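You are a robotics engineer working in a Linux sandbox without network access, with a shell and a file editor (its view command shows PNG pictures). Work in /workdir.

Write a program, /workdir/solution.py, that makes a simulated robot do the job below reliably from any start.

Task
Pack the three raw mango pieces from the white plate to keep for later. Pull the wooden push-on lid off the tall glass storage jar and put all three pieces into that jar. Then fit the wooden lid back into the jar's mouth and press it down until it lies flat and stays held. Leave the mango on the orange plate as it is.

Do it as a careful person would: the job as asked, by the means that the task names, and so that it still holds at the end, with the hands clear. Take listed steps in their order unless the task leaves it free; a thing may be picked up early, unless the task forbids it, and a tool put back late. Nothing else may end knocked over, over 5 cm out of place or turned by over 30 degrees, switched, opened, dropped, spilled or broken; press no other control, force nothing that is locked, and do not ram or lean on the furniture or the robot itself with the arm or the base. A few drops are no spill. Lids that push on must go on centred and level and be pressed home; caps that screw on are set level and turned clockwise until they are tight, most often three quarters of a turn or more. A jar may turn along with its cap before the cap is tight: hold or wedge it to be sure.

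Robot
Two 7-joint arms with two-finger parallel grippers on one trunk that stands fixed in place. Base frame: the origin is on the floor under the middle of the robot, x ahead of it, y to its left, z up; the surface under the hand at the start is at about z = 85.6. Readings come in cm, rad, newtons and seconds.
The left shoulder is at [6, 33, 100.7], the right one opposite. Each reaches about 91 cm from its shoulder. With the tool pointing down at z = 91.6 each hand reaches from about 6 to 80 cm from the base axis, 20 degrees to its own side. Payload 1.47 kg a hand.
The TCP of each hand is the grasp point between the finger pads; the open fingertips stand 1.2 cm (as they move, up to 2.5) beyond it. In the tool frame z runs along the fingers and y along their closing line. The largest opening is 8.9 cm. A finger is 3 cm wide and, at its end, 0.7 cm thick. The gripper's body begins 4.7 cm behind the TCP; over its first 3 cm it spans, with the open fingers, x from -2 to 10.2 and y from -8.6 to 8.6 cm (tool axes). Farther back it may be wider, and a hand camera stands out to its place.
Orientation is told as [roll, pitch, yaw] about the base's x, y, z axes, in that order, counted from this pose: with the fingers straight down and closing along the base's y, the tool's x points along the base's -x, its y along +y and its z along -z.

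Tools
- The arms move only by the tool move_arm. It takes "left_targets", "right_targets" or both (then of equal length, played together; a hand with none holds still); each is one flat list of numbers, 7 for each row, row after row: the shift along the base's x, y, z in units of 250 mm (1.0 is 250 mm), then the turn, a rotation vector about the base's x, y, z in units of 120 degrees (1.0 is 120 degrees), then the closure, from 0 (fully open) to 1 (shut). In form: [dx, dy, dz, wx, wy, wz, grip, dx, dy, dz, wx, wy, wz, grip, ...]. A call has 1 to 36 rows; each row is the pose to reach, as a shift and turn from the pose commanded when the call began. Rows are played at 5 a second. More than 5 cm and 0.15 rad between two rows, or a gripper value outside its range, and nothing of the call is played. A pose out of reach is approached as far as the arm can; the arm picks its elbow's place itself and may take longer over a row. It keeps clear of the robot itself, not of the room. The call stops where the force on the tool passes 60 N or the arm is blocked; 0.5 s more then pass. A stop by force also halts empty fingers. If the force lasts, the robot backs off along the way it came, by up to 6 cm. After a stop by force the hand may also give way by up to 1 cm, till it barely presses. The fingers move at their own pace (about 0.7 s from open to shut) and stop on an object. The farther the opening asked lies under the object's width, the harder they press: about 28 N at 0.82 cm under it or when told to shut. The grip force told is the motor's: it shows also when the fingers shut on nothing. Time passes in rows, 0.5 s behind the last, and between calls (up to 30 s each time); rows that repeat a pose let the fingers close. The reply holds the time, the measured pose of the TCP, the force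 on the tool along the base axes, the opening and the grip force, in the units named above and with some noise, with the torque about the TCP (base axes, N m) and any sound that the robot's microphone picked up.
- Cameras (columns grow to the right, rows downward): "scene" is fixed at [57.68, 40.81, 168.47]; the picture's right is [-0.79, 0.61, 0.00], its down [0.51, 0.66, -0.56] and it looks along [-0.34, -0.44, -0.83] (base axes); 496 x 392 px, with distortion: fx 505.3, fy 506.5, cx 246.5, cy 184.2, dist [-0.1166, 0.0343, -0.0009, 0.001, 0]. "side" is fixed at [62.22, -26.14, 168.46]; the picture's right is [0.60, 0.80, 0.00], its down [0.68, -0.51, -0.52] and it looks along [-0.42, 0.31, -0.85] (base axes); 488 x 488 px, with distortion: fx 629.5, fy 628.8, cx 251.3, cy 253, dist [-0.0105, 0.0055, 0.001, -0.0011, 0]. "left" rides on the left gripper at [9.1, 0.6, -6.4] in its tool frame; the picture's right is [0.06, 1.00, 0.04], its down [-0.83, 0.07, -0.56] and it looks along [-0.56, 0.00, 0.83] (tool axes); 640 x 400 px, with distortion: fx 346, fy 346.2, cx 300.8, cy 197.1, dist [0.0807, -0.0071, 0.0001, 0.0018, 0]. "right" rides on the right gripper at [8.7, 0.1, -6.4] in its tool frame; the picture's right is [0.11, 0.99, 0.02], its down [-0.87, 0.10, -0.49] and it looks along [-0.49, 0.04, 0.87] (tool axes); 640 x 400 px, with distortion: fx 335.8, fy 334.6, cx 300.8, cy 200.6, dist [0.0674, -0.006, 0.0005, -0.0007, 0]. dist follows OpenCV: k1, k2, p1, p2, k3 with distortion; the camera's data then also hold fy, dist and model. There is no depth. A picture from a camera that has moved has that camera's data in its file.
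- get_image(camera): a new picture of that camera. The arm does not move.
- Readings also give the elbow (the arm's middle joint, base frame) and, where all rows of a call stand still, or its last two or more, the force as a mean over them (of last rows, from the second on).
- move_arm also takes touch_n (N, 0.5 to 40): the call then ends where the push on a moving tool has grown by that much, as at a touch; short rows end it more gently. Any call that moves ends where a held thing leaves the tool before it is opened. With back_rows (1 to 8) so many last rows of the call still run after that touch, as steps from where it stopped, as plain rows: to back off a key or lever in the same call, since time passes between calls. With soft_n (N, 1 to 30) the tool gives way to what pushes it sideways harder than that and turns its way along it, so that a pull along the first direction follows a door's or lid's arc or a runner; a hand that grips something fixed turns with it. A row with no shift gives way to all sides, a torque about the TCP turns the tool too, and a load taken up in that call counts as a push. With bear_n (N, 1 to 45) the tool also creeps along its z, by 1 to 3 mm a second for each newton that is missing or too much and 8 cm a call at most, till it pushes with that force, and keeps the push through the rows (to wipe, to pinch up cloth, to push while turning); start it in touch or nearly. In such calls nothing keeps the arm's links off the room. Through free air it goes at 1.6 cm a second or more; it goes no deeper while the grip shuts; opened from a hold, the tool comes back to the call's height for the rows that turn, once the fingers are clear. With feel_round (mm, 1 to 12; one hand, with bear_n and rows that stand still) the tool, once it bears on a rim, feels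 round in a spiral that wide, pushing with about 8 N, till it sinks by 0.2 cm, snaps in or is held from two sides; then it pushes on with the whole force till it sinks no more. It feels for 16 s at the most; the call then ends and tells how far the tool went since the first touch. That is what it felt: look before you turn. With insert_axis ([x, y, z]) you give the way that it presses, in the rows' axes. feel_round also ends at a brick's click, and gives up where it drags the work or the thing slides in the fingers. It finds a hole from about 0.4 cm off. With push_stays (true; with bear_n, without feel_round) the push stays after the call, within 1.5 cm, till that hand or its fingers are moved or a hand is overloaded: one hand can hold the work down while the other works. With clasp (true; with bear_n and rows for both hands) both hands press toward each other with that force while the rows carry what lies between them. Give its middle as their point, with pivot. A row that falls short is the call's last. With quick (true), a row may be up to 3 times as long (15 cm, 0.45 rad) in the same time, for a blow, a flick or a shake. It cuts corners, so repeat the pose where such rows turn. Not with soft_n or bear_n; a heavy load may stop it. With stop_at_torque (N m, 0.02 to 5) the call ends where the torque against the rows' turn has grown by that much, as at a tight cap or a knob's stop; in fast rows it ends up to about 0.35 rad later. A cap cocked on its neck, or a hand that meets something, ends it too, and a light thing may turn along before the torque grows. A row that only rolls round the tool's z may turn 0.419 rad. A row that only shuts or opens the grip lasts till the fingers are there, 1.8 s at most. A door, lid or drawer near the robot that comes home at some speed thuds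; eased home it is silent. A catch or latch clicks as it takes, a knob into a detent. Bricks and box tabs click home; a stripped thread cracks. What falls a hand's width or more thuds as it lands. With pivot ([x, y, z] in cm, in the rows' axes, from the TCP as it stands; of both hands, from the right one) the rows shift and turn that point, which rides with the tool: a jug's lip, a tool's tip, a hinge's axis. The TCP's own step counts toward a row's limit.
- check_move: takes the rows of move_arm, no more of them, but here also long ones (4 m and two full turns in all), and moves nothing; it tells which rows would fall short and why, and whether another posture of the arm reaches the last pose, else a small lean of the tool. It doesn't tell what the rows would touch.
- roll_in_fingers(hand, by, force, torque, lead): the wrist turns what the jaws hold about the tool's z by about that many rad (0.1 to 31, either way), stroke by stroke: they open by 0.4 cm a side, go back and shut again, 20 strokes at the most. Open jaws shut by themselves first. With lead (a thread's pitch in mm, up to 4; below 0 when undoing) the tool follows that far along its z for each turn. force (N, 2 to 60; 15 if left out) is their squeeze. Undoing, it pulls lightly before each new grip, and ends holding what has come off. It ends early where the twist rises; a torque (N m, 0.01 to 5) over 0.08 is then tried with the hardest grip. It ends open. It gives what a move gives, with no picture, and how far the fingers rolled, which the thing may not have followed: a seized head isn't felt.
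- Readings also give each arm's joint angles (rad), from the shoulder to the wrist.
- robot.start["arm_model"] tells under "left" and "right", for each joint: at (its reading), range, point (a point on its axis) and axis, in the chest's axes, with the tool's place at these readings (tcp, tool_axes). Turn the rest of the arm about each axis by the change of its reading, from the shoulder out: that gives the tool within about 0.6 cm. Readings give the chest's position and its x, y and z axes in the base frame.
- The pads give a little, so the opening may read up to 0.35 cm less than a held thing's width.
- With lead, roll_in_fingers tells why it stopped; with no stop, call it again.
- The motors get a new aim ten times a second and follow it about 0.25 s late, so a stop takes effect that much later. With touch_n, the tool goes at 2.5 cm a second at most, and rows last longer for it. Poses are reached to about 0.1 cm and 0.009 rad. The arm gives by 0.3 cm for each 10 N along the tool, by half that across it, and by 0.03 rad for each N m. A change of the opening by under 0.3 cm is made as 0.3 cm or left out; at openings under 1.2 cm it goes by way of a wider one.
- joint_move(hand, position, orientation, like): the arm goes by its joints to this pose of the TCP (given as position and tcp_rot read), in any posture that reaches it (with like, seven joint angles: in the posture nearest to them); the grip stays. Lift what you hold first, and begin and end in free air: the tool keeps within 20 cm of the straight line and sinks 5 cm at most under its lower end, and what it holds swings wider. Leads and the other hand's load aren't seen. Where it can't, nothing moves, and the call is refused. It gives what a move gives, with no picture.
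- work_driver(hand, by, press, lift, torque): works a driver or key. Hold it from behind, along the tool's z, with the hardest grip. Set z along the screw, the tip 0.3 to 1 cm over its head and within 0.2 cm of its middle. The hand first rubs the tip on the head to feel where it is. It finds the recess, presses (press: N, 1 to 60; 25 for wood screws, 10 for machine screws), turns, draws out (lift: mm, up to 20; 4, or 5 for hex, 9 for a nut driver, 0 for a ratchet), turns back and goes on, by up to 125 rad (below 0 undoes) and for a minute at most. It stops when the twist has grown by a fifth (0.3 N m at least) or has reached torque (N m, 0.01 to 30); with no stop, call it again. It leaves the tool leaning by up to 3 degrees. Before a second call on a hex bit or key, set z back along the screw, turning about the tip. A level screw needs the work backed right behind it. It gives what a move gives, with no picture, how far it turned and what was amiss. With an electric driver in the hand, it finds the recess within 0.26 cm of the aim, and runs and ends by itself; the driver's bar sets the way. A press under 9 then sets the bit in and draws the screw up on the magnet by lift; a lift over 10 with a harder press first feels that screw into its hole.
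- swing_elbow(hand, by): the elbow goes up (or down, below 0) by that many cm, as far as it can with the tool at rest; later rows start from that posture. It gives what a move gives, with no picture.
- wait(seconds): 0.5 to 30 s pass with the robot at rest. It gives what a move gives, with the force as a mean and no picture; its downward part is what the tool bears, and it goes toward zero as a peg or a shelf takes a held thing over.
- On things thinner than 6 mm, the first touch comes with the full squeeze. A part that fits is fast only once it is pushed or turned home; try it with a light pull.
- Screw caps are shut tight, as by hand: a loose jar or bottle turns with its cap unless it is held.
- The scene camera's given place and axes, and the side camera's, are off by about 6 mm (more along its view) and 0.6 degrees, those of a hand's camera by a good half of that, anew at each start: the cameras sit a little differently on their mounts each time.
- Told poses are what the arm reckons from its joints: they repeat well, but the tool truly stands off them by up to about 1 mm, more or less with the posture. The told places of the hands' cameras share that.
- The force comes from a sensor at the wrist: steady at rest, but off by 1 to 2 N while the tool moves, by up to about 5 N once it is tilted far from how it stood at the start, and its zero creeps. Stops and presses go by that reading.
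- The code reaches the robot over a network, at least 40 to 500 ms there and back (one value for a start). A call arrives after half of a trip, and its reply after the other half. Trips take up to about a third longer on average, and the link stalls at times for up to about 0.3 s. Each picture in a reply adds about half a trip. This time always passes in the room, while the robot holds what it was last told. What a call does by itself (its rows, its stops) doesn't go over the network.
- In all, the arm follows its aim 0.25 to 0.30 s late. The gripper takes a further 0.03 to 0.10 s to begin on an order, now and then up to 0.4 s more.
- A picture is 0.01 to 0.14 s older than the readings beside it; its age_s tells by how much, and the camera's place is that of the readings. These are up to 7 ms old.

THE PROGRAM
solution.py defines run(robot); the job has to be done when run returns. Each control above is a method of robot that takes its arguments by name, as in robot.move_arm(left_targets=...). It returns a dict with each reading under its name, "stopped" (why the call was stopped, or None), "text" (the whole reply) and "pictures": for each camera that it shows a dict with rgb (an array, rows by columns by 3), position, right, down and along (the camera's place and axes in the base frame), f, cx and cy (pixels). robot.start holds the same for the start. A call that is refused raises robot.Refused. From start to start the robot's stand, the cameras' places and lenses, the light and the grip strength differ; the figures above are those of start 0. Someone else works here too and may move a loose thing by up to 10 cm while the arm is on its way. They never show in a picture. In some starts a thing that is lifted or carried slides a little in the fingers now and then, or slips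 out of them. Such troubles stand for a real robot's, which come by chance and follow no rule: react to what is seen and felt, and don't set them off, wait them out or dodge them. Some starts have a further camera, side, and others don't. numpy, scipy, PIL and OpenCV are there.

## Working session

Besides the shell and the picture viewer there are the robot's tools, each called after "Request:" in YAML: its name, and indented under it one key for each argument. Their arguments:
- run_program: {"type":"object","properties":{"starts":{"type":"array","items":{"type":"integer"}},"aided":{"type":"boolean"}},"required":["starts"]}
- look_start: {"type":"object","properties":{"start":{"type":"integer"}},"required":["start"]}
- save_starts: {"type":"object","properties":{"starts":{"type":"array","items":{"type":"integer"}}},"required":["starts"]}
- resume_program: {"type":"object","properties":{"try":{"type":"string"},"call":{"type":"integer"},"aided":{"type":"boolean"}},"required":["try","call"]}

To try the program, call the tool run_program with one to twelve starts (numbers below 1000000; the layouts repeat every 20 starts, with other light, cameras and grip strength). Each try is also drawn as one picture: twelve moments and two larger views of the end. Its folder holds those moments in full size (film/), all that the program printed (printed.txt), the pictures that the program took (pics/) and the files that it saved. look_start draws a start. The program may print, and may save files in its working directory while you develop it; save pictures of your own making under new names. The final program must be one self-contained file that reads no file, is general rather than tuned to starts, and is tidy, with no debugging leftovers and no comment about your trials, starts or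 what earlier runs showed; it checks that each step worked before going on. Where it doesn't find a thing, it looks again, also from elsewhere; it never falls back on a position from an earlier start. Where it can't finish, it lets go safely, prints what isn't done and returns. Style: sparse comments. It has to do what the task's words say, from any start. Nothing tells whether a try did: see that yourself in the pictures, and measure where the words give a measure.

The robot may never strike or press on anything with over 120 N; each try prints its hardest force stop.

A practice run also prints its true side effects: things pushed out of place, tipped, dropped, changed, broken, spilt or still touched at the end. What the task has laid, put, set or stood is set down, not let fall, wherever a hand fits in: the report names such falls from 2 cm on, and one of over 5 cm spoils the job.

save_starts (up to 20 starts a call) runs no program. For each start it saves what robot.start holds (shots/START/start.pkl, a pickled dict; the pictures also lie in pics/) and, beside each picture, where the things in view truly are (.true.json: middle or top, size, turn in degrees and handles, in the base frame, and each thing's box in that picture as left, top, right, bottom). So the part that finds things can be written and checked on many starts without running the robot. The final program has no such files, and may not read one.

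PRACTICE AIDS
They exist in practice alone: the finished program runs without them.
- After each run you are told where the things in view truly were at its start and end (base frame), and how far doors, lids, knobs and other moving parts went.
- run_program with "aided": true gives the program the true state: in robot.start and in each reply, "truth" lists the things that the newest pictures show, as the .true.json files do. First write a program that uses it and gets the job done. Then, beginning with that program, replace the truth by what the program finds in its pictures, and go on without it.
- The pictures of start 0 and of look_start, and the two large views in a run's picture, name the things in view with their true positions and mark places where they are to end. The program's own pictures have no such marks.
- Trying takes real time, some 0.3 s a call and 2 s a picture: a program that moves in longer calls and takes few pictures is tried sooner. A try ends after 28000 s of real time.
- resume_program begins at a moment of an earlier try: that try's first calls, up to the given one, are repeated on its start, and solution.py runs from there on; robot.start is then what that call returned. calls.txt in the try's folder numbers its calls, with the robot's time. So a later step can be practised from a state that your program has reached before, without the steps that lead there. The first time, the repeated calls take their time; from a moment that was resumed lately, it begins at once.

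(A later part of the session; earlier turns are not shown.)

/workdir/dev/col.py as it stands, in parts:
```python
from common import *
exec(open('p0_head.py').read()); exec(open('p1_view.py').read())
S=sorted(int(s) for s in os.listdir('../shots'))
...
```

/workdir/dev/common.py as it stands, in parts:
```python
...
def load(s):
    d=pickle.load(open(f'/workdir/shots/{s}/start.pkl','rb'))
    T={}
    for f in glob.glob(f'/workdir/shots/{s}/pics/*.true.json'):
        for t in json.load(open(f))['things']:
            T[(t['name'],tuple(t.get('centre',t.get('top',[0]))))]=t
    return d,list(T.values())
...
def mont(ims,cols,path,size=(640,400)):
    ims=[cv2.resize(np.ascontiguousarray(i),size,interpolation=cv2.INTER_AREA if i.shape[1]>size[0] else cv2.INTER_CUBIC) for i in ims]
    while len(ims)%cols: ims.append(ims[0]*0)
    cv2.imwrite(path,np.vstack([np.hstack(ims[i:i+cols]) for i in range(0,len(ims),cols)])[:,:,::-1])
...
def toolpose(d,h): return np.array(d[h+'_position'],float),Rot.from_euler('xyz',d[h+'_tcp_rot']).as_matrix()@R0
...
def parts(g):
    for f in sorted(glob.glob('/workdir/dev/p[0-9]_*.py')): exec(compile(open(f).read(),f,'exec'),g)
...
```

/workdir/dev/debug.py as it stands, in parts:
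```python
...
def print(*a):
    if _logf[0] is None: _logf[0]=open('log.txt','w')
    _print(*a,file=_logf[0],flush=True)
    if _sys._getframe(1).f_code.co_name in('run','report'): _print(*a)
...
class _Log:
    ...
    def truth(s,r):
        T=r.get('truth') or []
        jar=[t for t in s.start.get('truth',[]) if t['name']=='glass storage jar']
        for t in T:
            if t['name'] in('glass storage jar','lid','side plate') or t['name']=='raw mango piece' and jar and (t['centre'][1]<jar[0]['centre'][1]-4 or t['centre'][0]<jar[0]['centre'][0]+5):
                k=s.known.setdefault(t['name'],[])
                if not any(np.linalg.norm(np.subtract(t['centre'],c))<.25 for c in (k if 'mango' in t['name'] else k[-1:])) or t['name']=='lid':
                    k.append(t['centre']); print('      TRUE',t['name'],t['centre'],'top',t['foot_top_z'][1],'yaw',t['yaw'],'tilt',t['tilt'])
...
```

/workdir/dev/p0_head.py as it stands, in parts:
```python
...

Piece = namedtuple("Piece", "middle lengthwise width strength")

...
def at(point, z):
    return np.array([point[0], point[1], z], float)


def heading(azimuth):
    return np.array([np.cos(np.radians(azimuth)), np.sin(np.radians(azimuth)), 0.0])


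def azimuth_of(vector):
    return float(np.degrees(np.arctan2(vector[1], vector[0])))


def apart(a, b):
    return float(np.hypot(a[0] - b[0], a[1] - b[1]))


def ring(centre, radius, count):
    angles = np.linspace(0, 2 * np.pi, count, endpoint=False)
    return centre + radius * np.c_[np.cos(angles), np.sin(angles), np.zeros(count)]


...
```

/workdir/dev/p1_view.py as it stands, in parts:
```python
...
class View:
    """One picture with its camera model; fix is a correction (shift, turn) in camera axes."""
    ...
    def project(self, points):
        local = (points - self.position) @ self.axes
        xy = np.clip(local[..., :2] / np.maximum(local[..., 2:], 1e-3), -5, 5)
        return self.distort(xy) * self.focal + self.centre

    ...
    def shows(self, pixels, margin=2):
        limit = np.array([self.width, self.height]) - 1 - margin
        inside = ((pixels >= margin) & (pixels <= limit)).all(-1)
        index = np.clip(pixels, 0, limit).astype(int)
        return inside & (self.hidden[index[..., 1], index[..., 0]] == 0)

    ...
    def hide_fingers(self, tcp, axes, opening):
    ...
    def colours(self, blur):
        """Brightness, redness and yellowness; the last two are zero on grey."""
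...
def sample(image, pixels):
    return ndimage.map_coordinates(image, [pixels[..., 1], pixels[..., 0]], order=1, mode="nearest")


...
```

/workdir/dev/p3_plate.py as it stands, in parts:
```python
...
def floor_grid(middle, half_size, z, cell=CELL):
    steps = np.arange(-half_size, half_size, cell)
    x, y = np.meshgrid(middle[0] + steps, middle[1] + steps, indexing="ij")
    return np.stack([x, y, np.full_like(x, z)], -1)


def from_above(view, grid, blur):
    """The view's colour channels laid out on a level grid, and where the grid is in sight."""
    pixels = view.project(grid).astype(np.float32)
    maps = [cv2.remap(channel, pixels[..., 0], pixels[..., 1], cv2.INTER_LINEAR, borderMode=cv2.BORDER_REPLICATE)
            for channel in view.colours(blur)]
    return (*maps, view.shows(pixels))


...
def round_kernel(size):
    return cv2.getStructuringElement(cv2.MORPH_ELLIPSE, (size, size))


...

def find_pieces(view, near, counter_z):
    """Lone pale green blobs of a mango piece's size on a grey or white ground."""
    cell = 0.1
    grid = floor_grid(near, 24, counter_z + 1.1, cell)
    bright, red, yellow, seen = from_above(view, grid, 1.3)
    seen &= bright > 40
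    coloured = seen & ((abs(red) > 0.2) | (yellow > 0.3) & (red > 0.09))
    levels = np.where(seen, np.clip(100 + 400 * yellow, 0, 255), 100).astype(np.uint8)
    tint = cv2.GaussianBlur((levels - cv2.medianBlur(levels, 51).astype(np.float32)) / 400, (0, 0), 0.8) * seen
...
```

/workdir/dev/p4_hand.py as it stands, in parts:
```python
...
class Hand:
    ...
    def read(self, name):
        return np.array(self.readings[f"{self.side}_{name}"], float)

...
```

```bash
cd /workdir/dev && cat > rec.py <<'E'
from common import *
def recs(pat='/workdir/runs/*/c*.pkl',who=None):
    for f in sorted(glob.glob(pat)):
        d=pickle.load(open(f,'rb'))
        if who and not any(d['who'].startswith(w) for w in who): continue
        d['pic']['rgb']=cv2.imdecode(d['png'],1); d['f']=f; d['name']=f.split('/')[-2].replace('_start','s')+':'+f[-7:-4]
        yield d
E
python3 - <<'E'
import sys; sys.path.insert(0,'/workdir/dev')
from rec import *
import collections
c=collections.Counter(d['who'] for d in recs()); print(c)
d=next(recs(who=['pick_piece'])); print([t for t in d['truth'] if 'mango' in t['name']][:1]); print(d['read'].keys()); print(d['pic'].keys())
ims=[d['pic']['rgb'] for d in recs('/workdir/runs/006_start16/c*.pkl',who=['pick_piece','view_of<survey'])][:6]
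mont(ims,2,'/tmp/a.png')
E
```

```text
Counter({'view_of<survey': 65, 'pick_piece<fill_jar': 51, 'try_holding_jar<hold_jar': 36, 'put_piece_in<fill_jar': 34, 'view_of<try_holding_jar': 13, 'view_of<parking_spot': 12, 'grip_lid<open_jar': 12, 'held_lid_offset<open_jar': 12, 'grip_lid<close_jar': 12, 'held_lid_offset<close_jar': 12, 'close_jar': 12, 'withdraw': 12, 'bring_jar_in_reach': 1, 'view_of<hold_jar': 1})
[{'name': 'raw mango piece', 'centre': [33.7, -8.8, 86.8], 'size': [2.1, 1.0, 1.4], 'yaw': -76.0, 'tilt': 0, 'foot_top_z': [86.1, 87.5]}]
dict_keys(['stopped', 'text', 't', 'left_position', 'left_tcp_rot', 'left_contact_force', 'left_moment', 'left_width', 'left_gripper_force', 'left_joint angles', 'left_elbow', 'right_position', 'right_tcp_rot', 'right_contact_force', 'right_moment', 'right_width', 'right_gripper_force', 'right_joint angles', 'right_elbow', "right joints allow a turn about the tool's z of", 'chest position', 'chest axes'])
dict_keys(['position', 'right', 'down', 'along', 'f', 'cx', 'cy', 'fy', 'dist', 'model', 'age_s', 'rgb'])
```

View /tmp/a.png

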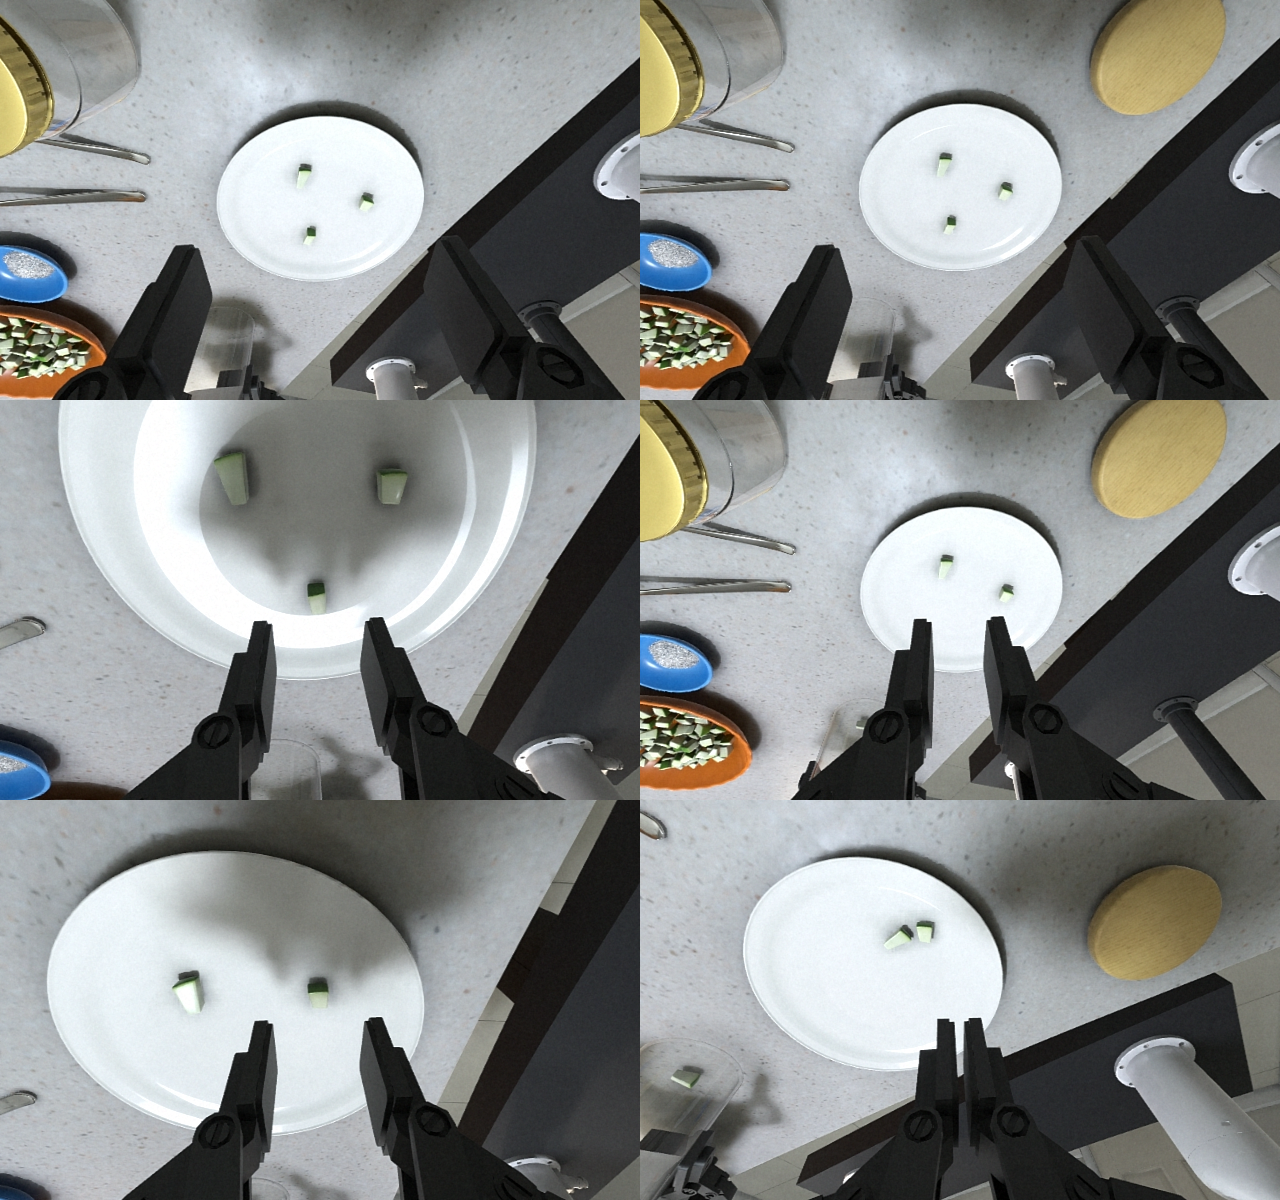

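```bash
cd /workdir/dev && cat > t1.py <<'E'
from rec import *
parts(globals())
ims=[]
R=list(recs(who=['pick_piece']))
for d in R[::3][:16]:
    v=View(d['pic'],d['fix']); tcp,ax=toolpose(d['read'],'right')
    T=[t for t in d['truth'] if t['name']=='raw mango piece']
    t=min(T,key=lambda t:apart(t['centre'],tcp))
    u=v.project(np.array(t['centre'])).astype(int)
    b,r,y=v.colours(0.8)
    sl=np.s_[u[1]-32:u[1]+32,u[0]-32:u[0]+32]
    g=lambda a:np.repeat(np.clip(a,0,255).astype(np.uint8)[...,None],3,2)
    ims+=[v.rgb[sl].astype(np.uint8),g(60+y[sl]*600),g(128+r[sl]*800)]
mont(ims,6,'/tmp/a.png',(192,192))
E
python3 t1.py
```

```text
(no output)
```

View /tmp/a.png

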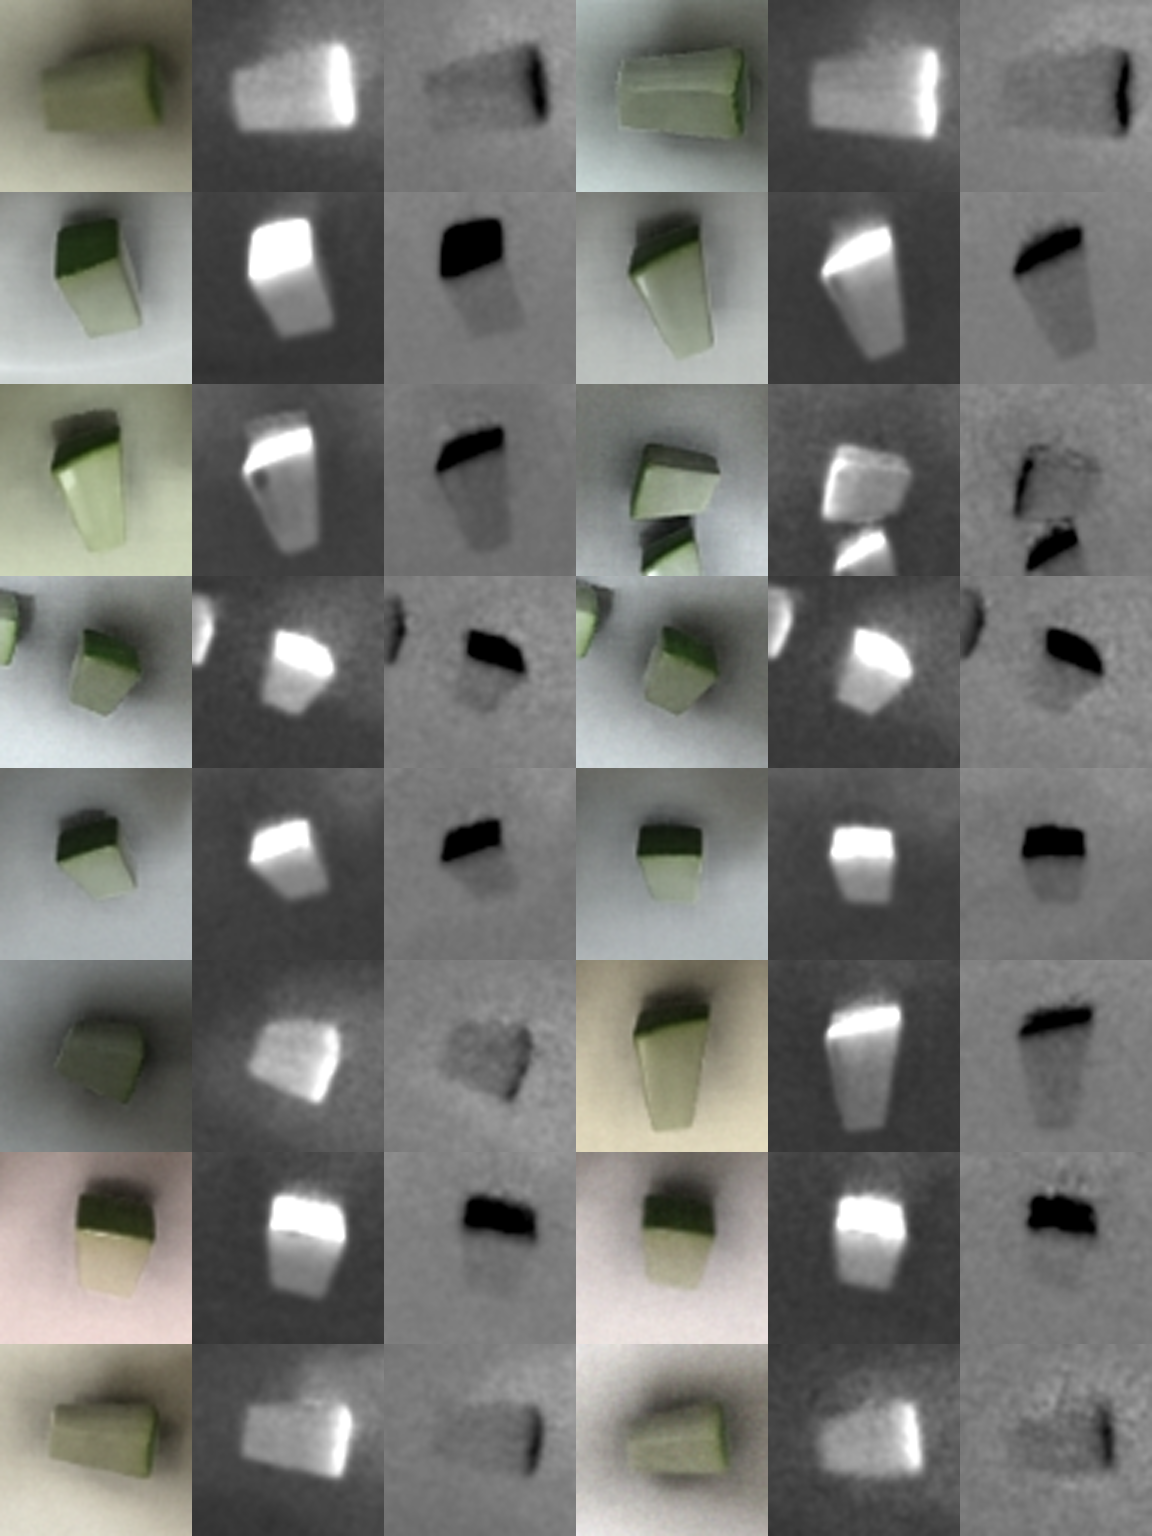

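```bash
cd /workdir/dev && python3 - <<'E'
s=open('p3_plate.py').read()
i=s.index('def find_pieces')
s=s[:i]+'''def measure_piece(points, camera, strength):
    """A piece's middle and narrowest direction from the points of its outline's area."""
    directions = ring(np.zeros(3), 1, 72)[:36]
    spans = points @ directions.T
    middle = at((spans.max(0) + spans.min(0)) @ directions / len(directions), points[0, 2])
    # Seen at a slant, the piece's height stretches its outline.
    sight = middle - camera
    widths = np.ptp(spans, axis=0) - 0.7 * abs(directions @ sight / sight[2])
    across = ndimage.gaussian_filter1d(widths, 2, mode="wrap").argmin()
    return Piece(middle, azimuth_of(directions[across]) + 90, widths[across], widths.max(), strength)


def find_pieces(view, near, counter_z):
    """Lone pale green blobs of a mango piece's size on a grey or white ground."""
    cell = 0.1
    grid = floor_grid(near, 24, counter_z + 1.1, cell)
    bright, red, yellow, seen = from_above(view, grid, 1.0)
    seen &= bright > 22
    coloured = seen & ((abs(red) > 0.2) | (yellow > 0.3) & (red > 0.09))
    levels = np.where(seen, np.clip(100 + 400 * yellow, 0, 255), 100).astype(np.uint8)
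    tint = (levels - cv2.medianBlur(levels, 51).astype(np.float32)) / 400 * seen
    skin = cv2.dilate((red < -0.13).astype(np.uint8), round_kernel(5)) > 0

    orange = cv2.morphologyEx((seen & (bright > 40) & (red > 0.42)).astype(np.uint8), cv2.MORPH_OPEN, round_kernel(5))
    from_orange = cell * cv2.distanceTransform(1 - orange, cv2.DIST_L2, 5)
    faint = (cv2.GaussianBlur(tint, (0, 0), 1) > 0.04).astype(np.uint8)
    blobs, _ = ndimage.label(cv2.dilate(cv2.morphologyEx(faint, cv2.MORPH_OPEN, round_kernel(3)), round_kernel(5)))
    pieces = []
    for label, box in enumerate(ndimage.find_objects(blobs), 1):
        blob = blobs[box] == label
        flesh = blob & (faint[box] > 0) & ~skin[box]
        if flesh.sum() < 15 or blob.sum() * cell ** 2 > 30 or from_orange[box].min() < 2.3:
            continue
        strength = min(np.percentile(tint[box][flesh], 75), 0.24)
        if strength < 0.055:
            continue
        solid = ndimage.binary_fill_holes(blob & (tint[box] > 0.6 * strength - 0.01))
        parts, count = ndimage.label(ndimage.binary_opening(solid, round_kernel(3)))
        for own in (parts == part for part in range(1, count + 1)):
            around = ring(at(np.argwhere(own).mean(0) + [box[0].start, box[1].start], 0), 2.2 / cell, 36)[:, 1::-1]
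            if sample(coloured * 1.0, around).mean() > 0.3 or sample(seen * 1.0, around).mean() < 0.55:
                continue
            if 0.7 < own.sum() * cell ** 2 < 9 and np.median(red[box][own]) < 0.08:
                pieces.append(measure_piece(grid[box][own], view.position, strength))
    return [piece for piece in pieces if piece.length < 4.8]
'''
open('p3_plate.py','w').write(s)
s=open('p0_head.py').read().replace('"middle lengthwise width strength"','"middle lengthwise width length strength"'); open('p0_head.py','w').write(s)
E
cat > t2.py <<'E'
from rec import *
import sys
parts(globals())
pat=sys.argv[1] if len(sys.argv)>1 else '*'
out={}; bad=[]; false=[]
for d in recs(f'/workdir/runs/{pat}/c*.pkl',who=['pick_piece','view_of<survey','view_of<parking','look_down','sight_piece','view_of<search','view_of<stray']):
    if not d['truth']: continue
    v=View(d['pic'],d['fix']); tcp,ax=toolpose(d['read'],'right'); v.hide_fingers(tcp,ax,d['read']['right_width'])
    pl=[t for t in d['truth'] if t['name']=='side plate']
    cz=pl[0]['foot_top_z'][0] if pl else d['cz']
    T=[t for t in d['truth'] if t['name']=='raw mango piece' and t['centre'][1]<d['jar'][1]-5]
    t0=time.time(); P=find_pieces(v,d['plate'],cz); dt=time.time()-t0
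    def crop(p,txt):
        u=np.clip(v.project(np.array(p)).astype(int),40,[600,360]); im=cv2.resize(v.rgb[u[1]-40:u[1]+40,u[0]-40:u[0]+40].astype(np.uint8),(200,200))
        for q in P:
            a,b=[tuple(((v.project(q.middle+s*q.length/2*heading(q.lengthwise))-u+40.5)*2.5).astype(int).tolist()) for s in(-1,1)]; cv2.line(im,a,b,(255,0,0))
        cv2.putText(im,d['name']+txt,(2,12),0,.4,(0,0,255)); return im
    for t in T:
        c=np.array(t['centre'])
        if not v.shows(v.project(ring(c,1.2,8))).all(): continue
        m=sorted([p for p in P if apart(p.middle,c)<1.5],key=lambda p:apart(p.middle,c))
        s=c-v.position; slant=np.degrees(np.arctan2(np.hypot(*s[:2]),-s[2]))
        if not m: bad.append(crop(c,' miss')); continue
        e=[apart(m[0].middle,c),abs((m[0].lengthwise-t['yaw']+90)%180-90),m[0].width,m[0].length,m[0].strength,dt]
        out.setdefault((int(np.linalg.norm(s)>22),int(slant//12)),[]).append(e)
        if (e[0]>.4 or e[1]>30) and slant<42: bad.append(crop(c,f' {e[0]:.1f} {e[1]:.0f}'))
    for p in P:
        if min([apart(p.middle,t['centre']) for t in T]+[9])>1.5 and apart(p.middle,d['jar'])>4.5: false.append(crop(p.middle,f' {p.strength:.2f} {p.width:.1f} {p.length:.1f}'))
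for k in sorted(out): print(k,len(out[k]),*np.percentile(out[k],[0,50,90,100],axis=0).T)
print(len(bad),len(false))
if bad: mont(bad[:24],6,'/tmp/a.png',(200,200))
if false: mont(false[::len(false)//24+1],6,'/tmp/b.png',(200,200))
E
python3 t2.py
```

```text
(0, 0) 2 [0.08 0.17 0.24 0.26] [2.  2.5 2.9 3. ] [1.07 1.09 1.1  1.11] [2.05 2.1  2.14 2.15] [0.1  0.11 0.12 0.12] [0.06 0.06 0.06 0.06]
(0, 1) 5 [0.06 0.07 0.09 0.1 ] [ 1.  6. 12. 16.] [1.09 1.17 1.26 1.31] [1.51 1.66 1.95 2.09] [0.11 0.12 0.14 0.14] [0.06 0.06 0.06 0.06]
(0, 2) 51 [0.03 0.16 0.26 1.37] [ 0.  4. 17. 74.] [0.99 1.14 1.38 1.78] [1.4  1.92 2.14 3.9 ] [0.07 0.13 0.16 0.18] [0.05 0.06 0.07 0.07]
(0, 3) 28 [0.02 0.14 0.23 0.88] [ 0.   4.  14.3 16. ] [1.05 1.18 1.27 1.65] [1.38 2.03 2.29 3.9 ] [0.08 0.11 0.14 0.15] [0.05 0.06 0.06 0.07]
(0, 4) 1 [0.36 0.36 0.36 0.36] [4. 4. 4. 4.] [1.41 1.41 1.41 1.41] [1.79 1.79 1.79 1.79] [0.12 0.12 0.12 0.12] [0.06 0.06 0.06 0.06]
(1, 1) 13 [0.02 0.05 0.09 0.1 ] [ 1.   4.  10.6 14. ] [1.05 1.16 1.25 1.25] [1.51 2.02 2.15 2.15] [0.09 0.1  0.13 0.13] [0.06 0.07 0.07 0.07]
(1, 2) 92 [0.03 0.13 0.25 0.34] [ 0.  5. 16. 41.] [0.97 1.19 1.27 1.32] [1.41 1.97 2.18 2.25] [0.08 0.11 0.13 0.15] [0.06 0.07 0.08 0.09]
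(1, 3) 42 [0.06 0.29 0.45 0.56] [ 0.   4.5 34.9 79. ] [0.89 1.16 1.31 2.08] [1.3  1.94 2.1  2.72] [0.08 0.1  0.15 0.16] [0.06 0.07 0.07 0.09]
(1, 4) 29 [0.08 0.4  1.08 1.25] [ 1.  8. 61. 88.] [0.8  1.21 1.68 1.92] [1.25 1.77 2.34 2.62] [0.08 0.1  0.13 0.16] [0.06 0.06 0.07 0.07]
12 315
```

View /tmp/a.png

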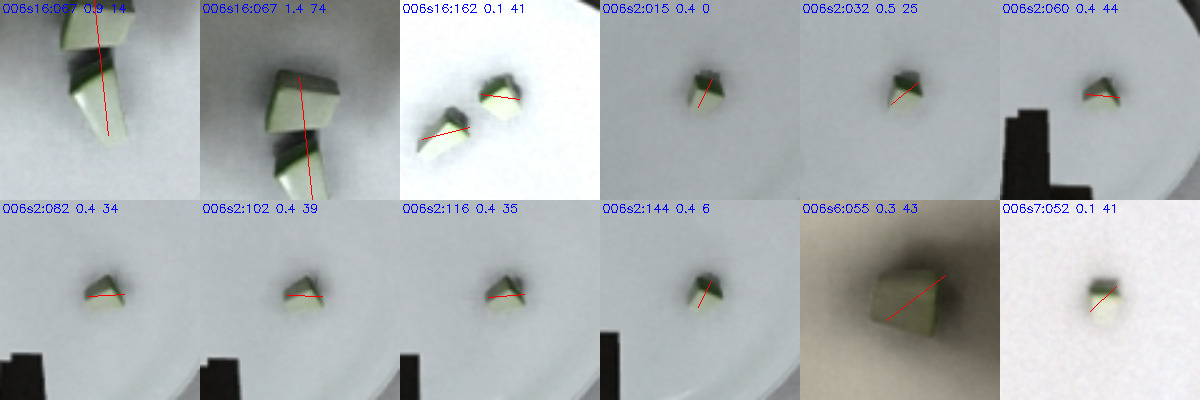

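View /tmp/b.png

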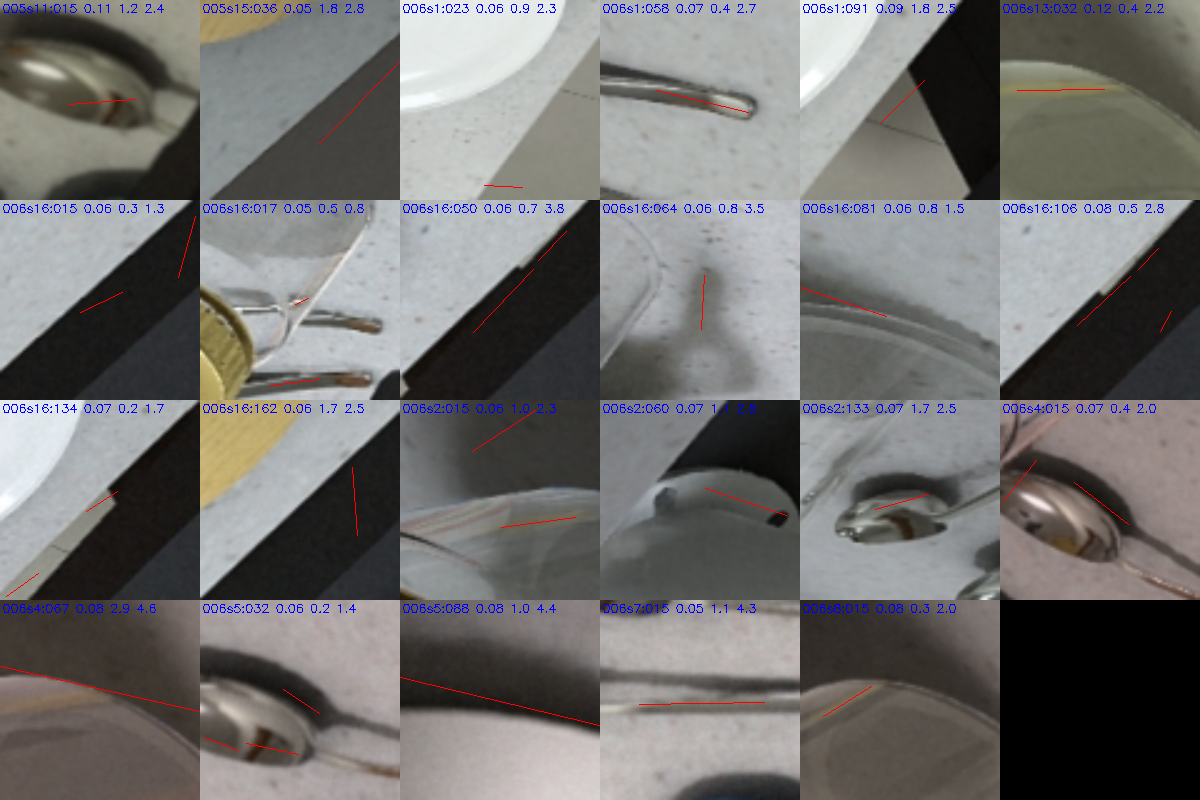

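```bash
cd /workdir/dev && cat > t3.py <<'E'
from rec import *
import sys
parts(globals())
src=open('p3_plate.py').read()
src=src.replace("pieces.append(measure_piece(grid[box][own], view.position, strength))","bg=np.median(sample(red,around)); rr=red[box][own]-bg; lb=np.log(sample(bright,around)+10); pieces.append(measure_piece(grid[box][own], view.position, (strength,np.median(rr),np.percentile(rr,5),rr.mean(),tint[box][own].mean(),np.percentile(tint[box][own],95),own.sum()*.01,np.median(bright[box][own]))))")
exec(src)
tr=[];fa=[];ims=[]
for d in recs(f'/workdir/runs/*/c*.pkl',who=['pick_piece','view_of<survey','view_of<parking','look_down','sight_piece']):
    if not d['truth']: continue
    v=View(d['pic'],d['fix']); tcp,ax=toolpose(d['read'],'right'); v.hide_fingers(tcp,ax,d['read']['right_width'])
    pl=[t for t in d['truth'] if t['name']=='side plate']
    cz=pl[0]['foot_top_z'][0] if pl else d['cz']
    T=[t for t in d['truth'] if t['name']=='raw mango piece' and t['centre'][1]<d['jar'][1]-5]
    for p in find_pieces(v,d['plate'],cz):
        if apart(p.middle,d['jar'])<4.5: continue
        f=[*p.strength,p.width,p.length]
        (tr if min([apart(p.middle,t['centre']) for t in T]+[9])<1.5 else fa).append(f)
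np.set_printoptions(precision=3)
print('strength medred p5red meanred meantint p95tint area bright w l')
print(np.percentile(tr,[0,1,5,50,95,99,100],axis=0)); print(np.percentile(fa,[0,1,5,50,95,99,100],axis=0))
tr=np.array(tr);fa=np.array(fa)
for th in(-.005,-.01,-.015,-.02):
  for mt in (.06,.07,.08,.09):
    ok=lambda a:((a[:,3]<th)&(a[:,4]>mt)&(a[:,8]>.6)).sum()
    print(th,mt,ok(tr),len(tr),ok(fa),len(fa))
E
python3 t3.py
```

```text
strength medred p5red meanred meantint p95tint area bright w l
[[  0.068  -0.073  -0.329  -0.113   0.095   0.178   1.42   61.266   0.799   1.25 ]
 [  0.078  -0.068  -0.315  -0.108   0.105   0.2     1.491  79.464   0.855   1.272]
 [  0.083  -0.053  -0.296  -0.096   0.117   0.236   1.82   93.016   1.013   1.405]
 [  0.11   -0.033  -0.162  -0.052   0.155   0.373   2.35  154.295   1.175   1.904]
 [  0.157  -0.022  -0.07   -0.032   0.214   0.406   3.45  207.171   1.391   2.247]
 [  0.171  -0.013  -0.053  -0.018   0.231   0.439   5.093 218.717   1.881   2.542]
 [  0.183   0.006  -0.048  -0.013   0.233   0.458   6.17  226.084   2.082   3.901]]
[[  0.055  -0.079  -0.084  -0.073   0.04    0.057   0.7    22.558  -0.928   0.753]
 [  0.055  -0.018  -0.048  -0.014   0.042   0.058   0.71   22.686  -0.274   0.839]
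 [  0.055  -0.004  -0.034  -0.005   0.043   0.06    0.797  23.41    0.013   1.105]
 [  0.065   0.011  -0.005   0.012   0.052   0.075   2.26   69.293   0.755   2.36 ]
 [  0.101   0.045   0.017   0.058   0.099   0.167   4.652 142.043   1.862   4.264]
 [  0.119   0.059   0.029   0.079   0.121   0.28    7.487 159.678   2.862   4.626]
 [  0.147   0.073   0.039   0.095   0.134   0.346   8.8   170.805   3.134   4.76 ]]
-0.005 0.06 272 272 3 315
-0.005 0.07 272 272 0 315
-0.005 0.08 272 272 0 315
-0.005 0.09 272 272 0 315
-0.01 0.06 272 272 1 315
-0.01 0.07 272 272 0 315
-0.01 0.08 272 272 0 315
-0.01 0.09 272 272 0 315
-0.015 0.06 270 272 1 315
-0.015 0.07 270 272 0 315
-0.015 0.08 270 272 0 315
-0.015 0.09 270 272 0 315
-0.02 0.06 267 272 1 315
-0.02 0.07 267 272 0 315
-0.02 0.08 267 272 0 315
-0.02 0.09 267 272 0 315
```

```bash
cd /workdir/dev && python3 - <<'E'
from rec import *
R=list(recs(who=['put_piece_in']))
mont([d['pic']['rgb'][40:340,150:450] for d in R[:18]],6,'/tmp/a.png',(220,220))
for d in R[:9]: print(d['name'],round(d['cz'],2),[ (t['foot_top_z'],t['tilt']) for t in d['truth'] if 'mango' in t['name'] and np.hypot(*(np.array(t['centre'])-d['jar'])[:2])<4.3],[t['foot_top_z'] for t in d['truth'] if 'storage' in t['name']])
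E
grep -l "view_of<hold_jar" ../runs/*/log.txt; f(){ sed 's/<[a-z_]*//; s/, / /g; s/stopped in row [0-9]* (right hand)://; s/  */ /g' $1/log.txt | awk -v a=$2 -v b=$3 '/^[0-9]/{n=$1} n>=a&&n<=b' | cut -c1-170; }; f $(dirname $(grep -l "view_of<hold_jar" ../runs/*/log.txt)) 0 18
```

```text
005s11:050 85.55 [([86.0, 87.1], 90)] [[85.5, 96.9]]
005s11:069 85.55 [([86.0, 87.1], 90), ([86.0, 87.2], 0)] [[85.5, 96.9]]
005s11:089 85.55 [([86.0, 87.1], 90), ([86.0, 87.1], 0), ([86.0, 87.2], 0)] [[85.5, 96.9]]
005s15:053 86.91 [([87.1, 88.5], 0)] [[86.6, 98.0]]
005s15:072 86.91 [([87.1, 88.5], 0), ([87.0, 88.8], 86)] [[86.6, 98.0]]
005s15:092 86.91 [([87.1, 88.5], 0), ([86.9, 88.4], 90), ([87.0, 88.8], 86)] [[86.6, 98.0]]
006s1:055 85.54 [([85.9, 87.3], 0)] [[85.4, 96.8]]
006s1:088 85.54 [([85.9, 87.3], 0), ([85.5, 87.0], 166)] [[85.4, 96.8]]
006s1:108 85.54 [([85.9, 87.3], 0), ([85.6, 87.2], 90), ([85.5, 87.0], 166)] [[85.4, 96.8]]
../runs/006_start1/log.txt
 TRUE glass storage jar [58.2 4.7 91.1] top 96.8 yaw -93.0 tilt 0
 TRUE raw mango piece [55.2 -17.2 86.7] top 87.4 yaw -77.0 tilt 0
 TRUE raw mango piece [59.7 -23.4 86.6] top 87.1 yaw -77.0 tilt 0
 TRUE raw mango piece [52.6 -23.9 86.6] top 87.2 yaw -77.0 tilt 0
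 TRUE lid [58.2 4.7 97.1] top 98.4 yaw -93.0 tilt 0
 TRUE side plate [56.1 -21.1 86.4] top 87.4 yaw -77.0 tilt 0
 -> calibrate ([-0.14 -0.29 0.77 0. -0. -0.01] 0.95)
 -> calibrate ([ 0.07 -0.03 0.41 -0. -0. -0. ] 0.98)
 -> find_plate ([ 55.94 -20.91 85.6 ] 0.95)
 -> find_plate ([ 55.69 -20.91 85.6 ] 0.94)
1 4.7 try_holding_jar L [48.32 19.42 116.68] [ 0 0 115] F [-0.1 -0.2 0.1] w 8.87 0.0 j [0.463 -0.056 -0.147 1.525 -0.005 1.674 -0.819] 
2 7.8 try_holding_jar L [51.27 13.08 109.64] [ 53 90 168] F [-0.7 0.8 -2.2] w 8.87 0.0 j [0.881 -0.344 -0.798 2.478 1.761 1.0 -2.356] 
3 12.8 try_holding_jar R [45.17 -18.51 116.42] [ 0 0 -166] F [0.1 0.2 0.0] w 8.87 0.1 
4 15.6 try_holding_jar R [50.02 -18.92 114.65] [ 0 0 115] F [-0.1 0.0 0.3] w 8.87 0.0 
5 17.4 view_of R [57.49 -1.3 115.07] [ -6 -1 115] F [0.4 0.2 0.0] w 8.87 0.1 
6 pic right view_of
 TRUE lid [58.2 4.7 97.1] top 98.4 yaw -93.0 tilt 0
 -> track_lid [58.13 4.69 98.33]
 -> try_holding_jar False
7 19.1 hold_jar R [62.62 -12.22 115.21] [ -6 -1 115] F [-0.1 0.8 0.6] w 8.87 0.1 
8 20.6 view_of R [58.74 -9.05 122.81] [-15 -3 115] F [0.0 0.2 0.4] w 8.87 0.0 
9 pic right view_of
 TRUE lid [58.2 4.7 97.1] top 98.4 yaw -93.0 tilt 0
10 22.1 try_holding_jar L [53.57 14.65 107.16] [ 44 90 159] F [-0.3 0.4 -2.3] w 8.87 0.1 j [0.888 -0.176 -0.901 2.426 1.778 1.168 -2.386] 
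11 24.4 view_of R [59.67 0.17 112.89] [ -6 -1 115] F [0.1 0.1 0.0] w 8.87 0.1 
12 pic right view_of
 TRUE lid [58.2 4.7 97.1] top 98.4 yaw -93.0 tilt 0
 -> track_lid [58.14 4.65 98.41]
13 31.2 beside_jar L [53.87 13.74 92.84] [-116 90 -1] F [-0.5 0.6 -2.3] w 8.87 0.0 j [0.799 0.417 -0.878 2.445 2.07 1.674 -2.634] 
14 pic left try_holding_jar
 TRUE lid [58.2 4.7 97.1] top 98.4 yaw -93.0 tilt 0
15 pic right try_holding_jar
 TRUE lid [58.2 4.7 97.1] top 98.4 yaw -93.0 tilt 0
 -> track_lid [58.12 4.72 98.31]
16 34.1 beside_jar L [55.57 10.1 92.84] [-108 90 7] F [0.2 0.2 -2.5] w 8.87 0.0 j [0.862 0.454 -0.84 2.388 2.171 1.621 -2.602] 
17 pic right try_holding_jar
 TRUE lid [58.2 4.7 97.1] top 98.4 yaw -93.0 tilt 0
 -> track_lid [58.15 4.53 98.71]
18 37.6 beside_jar L [58.04 4.9 92.8] [-111 90 4] F [-0.4 0.5 -2.3] w 8.87 0.1 j [0.894 0.508 -0.752 2.276 2.288 1.531 -2.567] 
```

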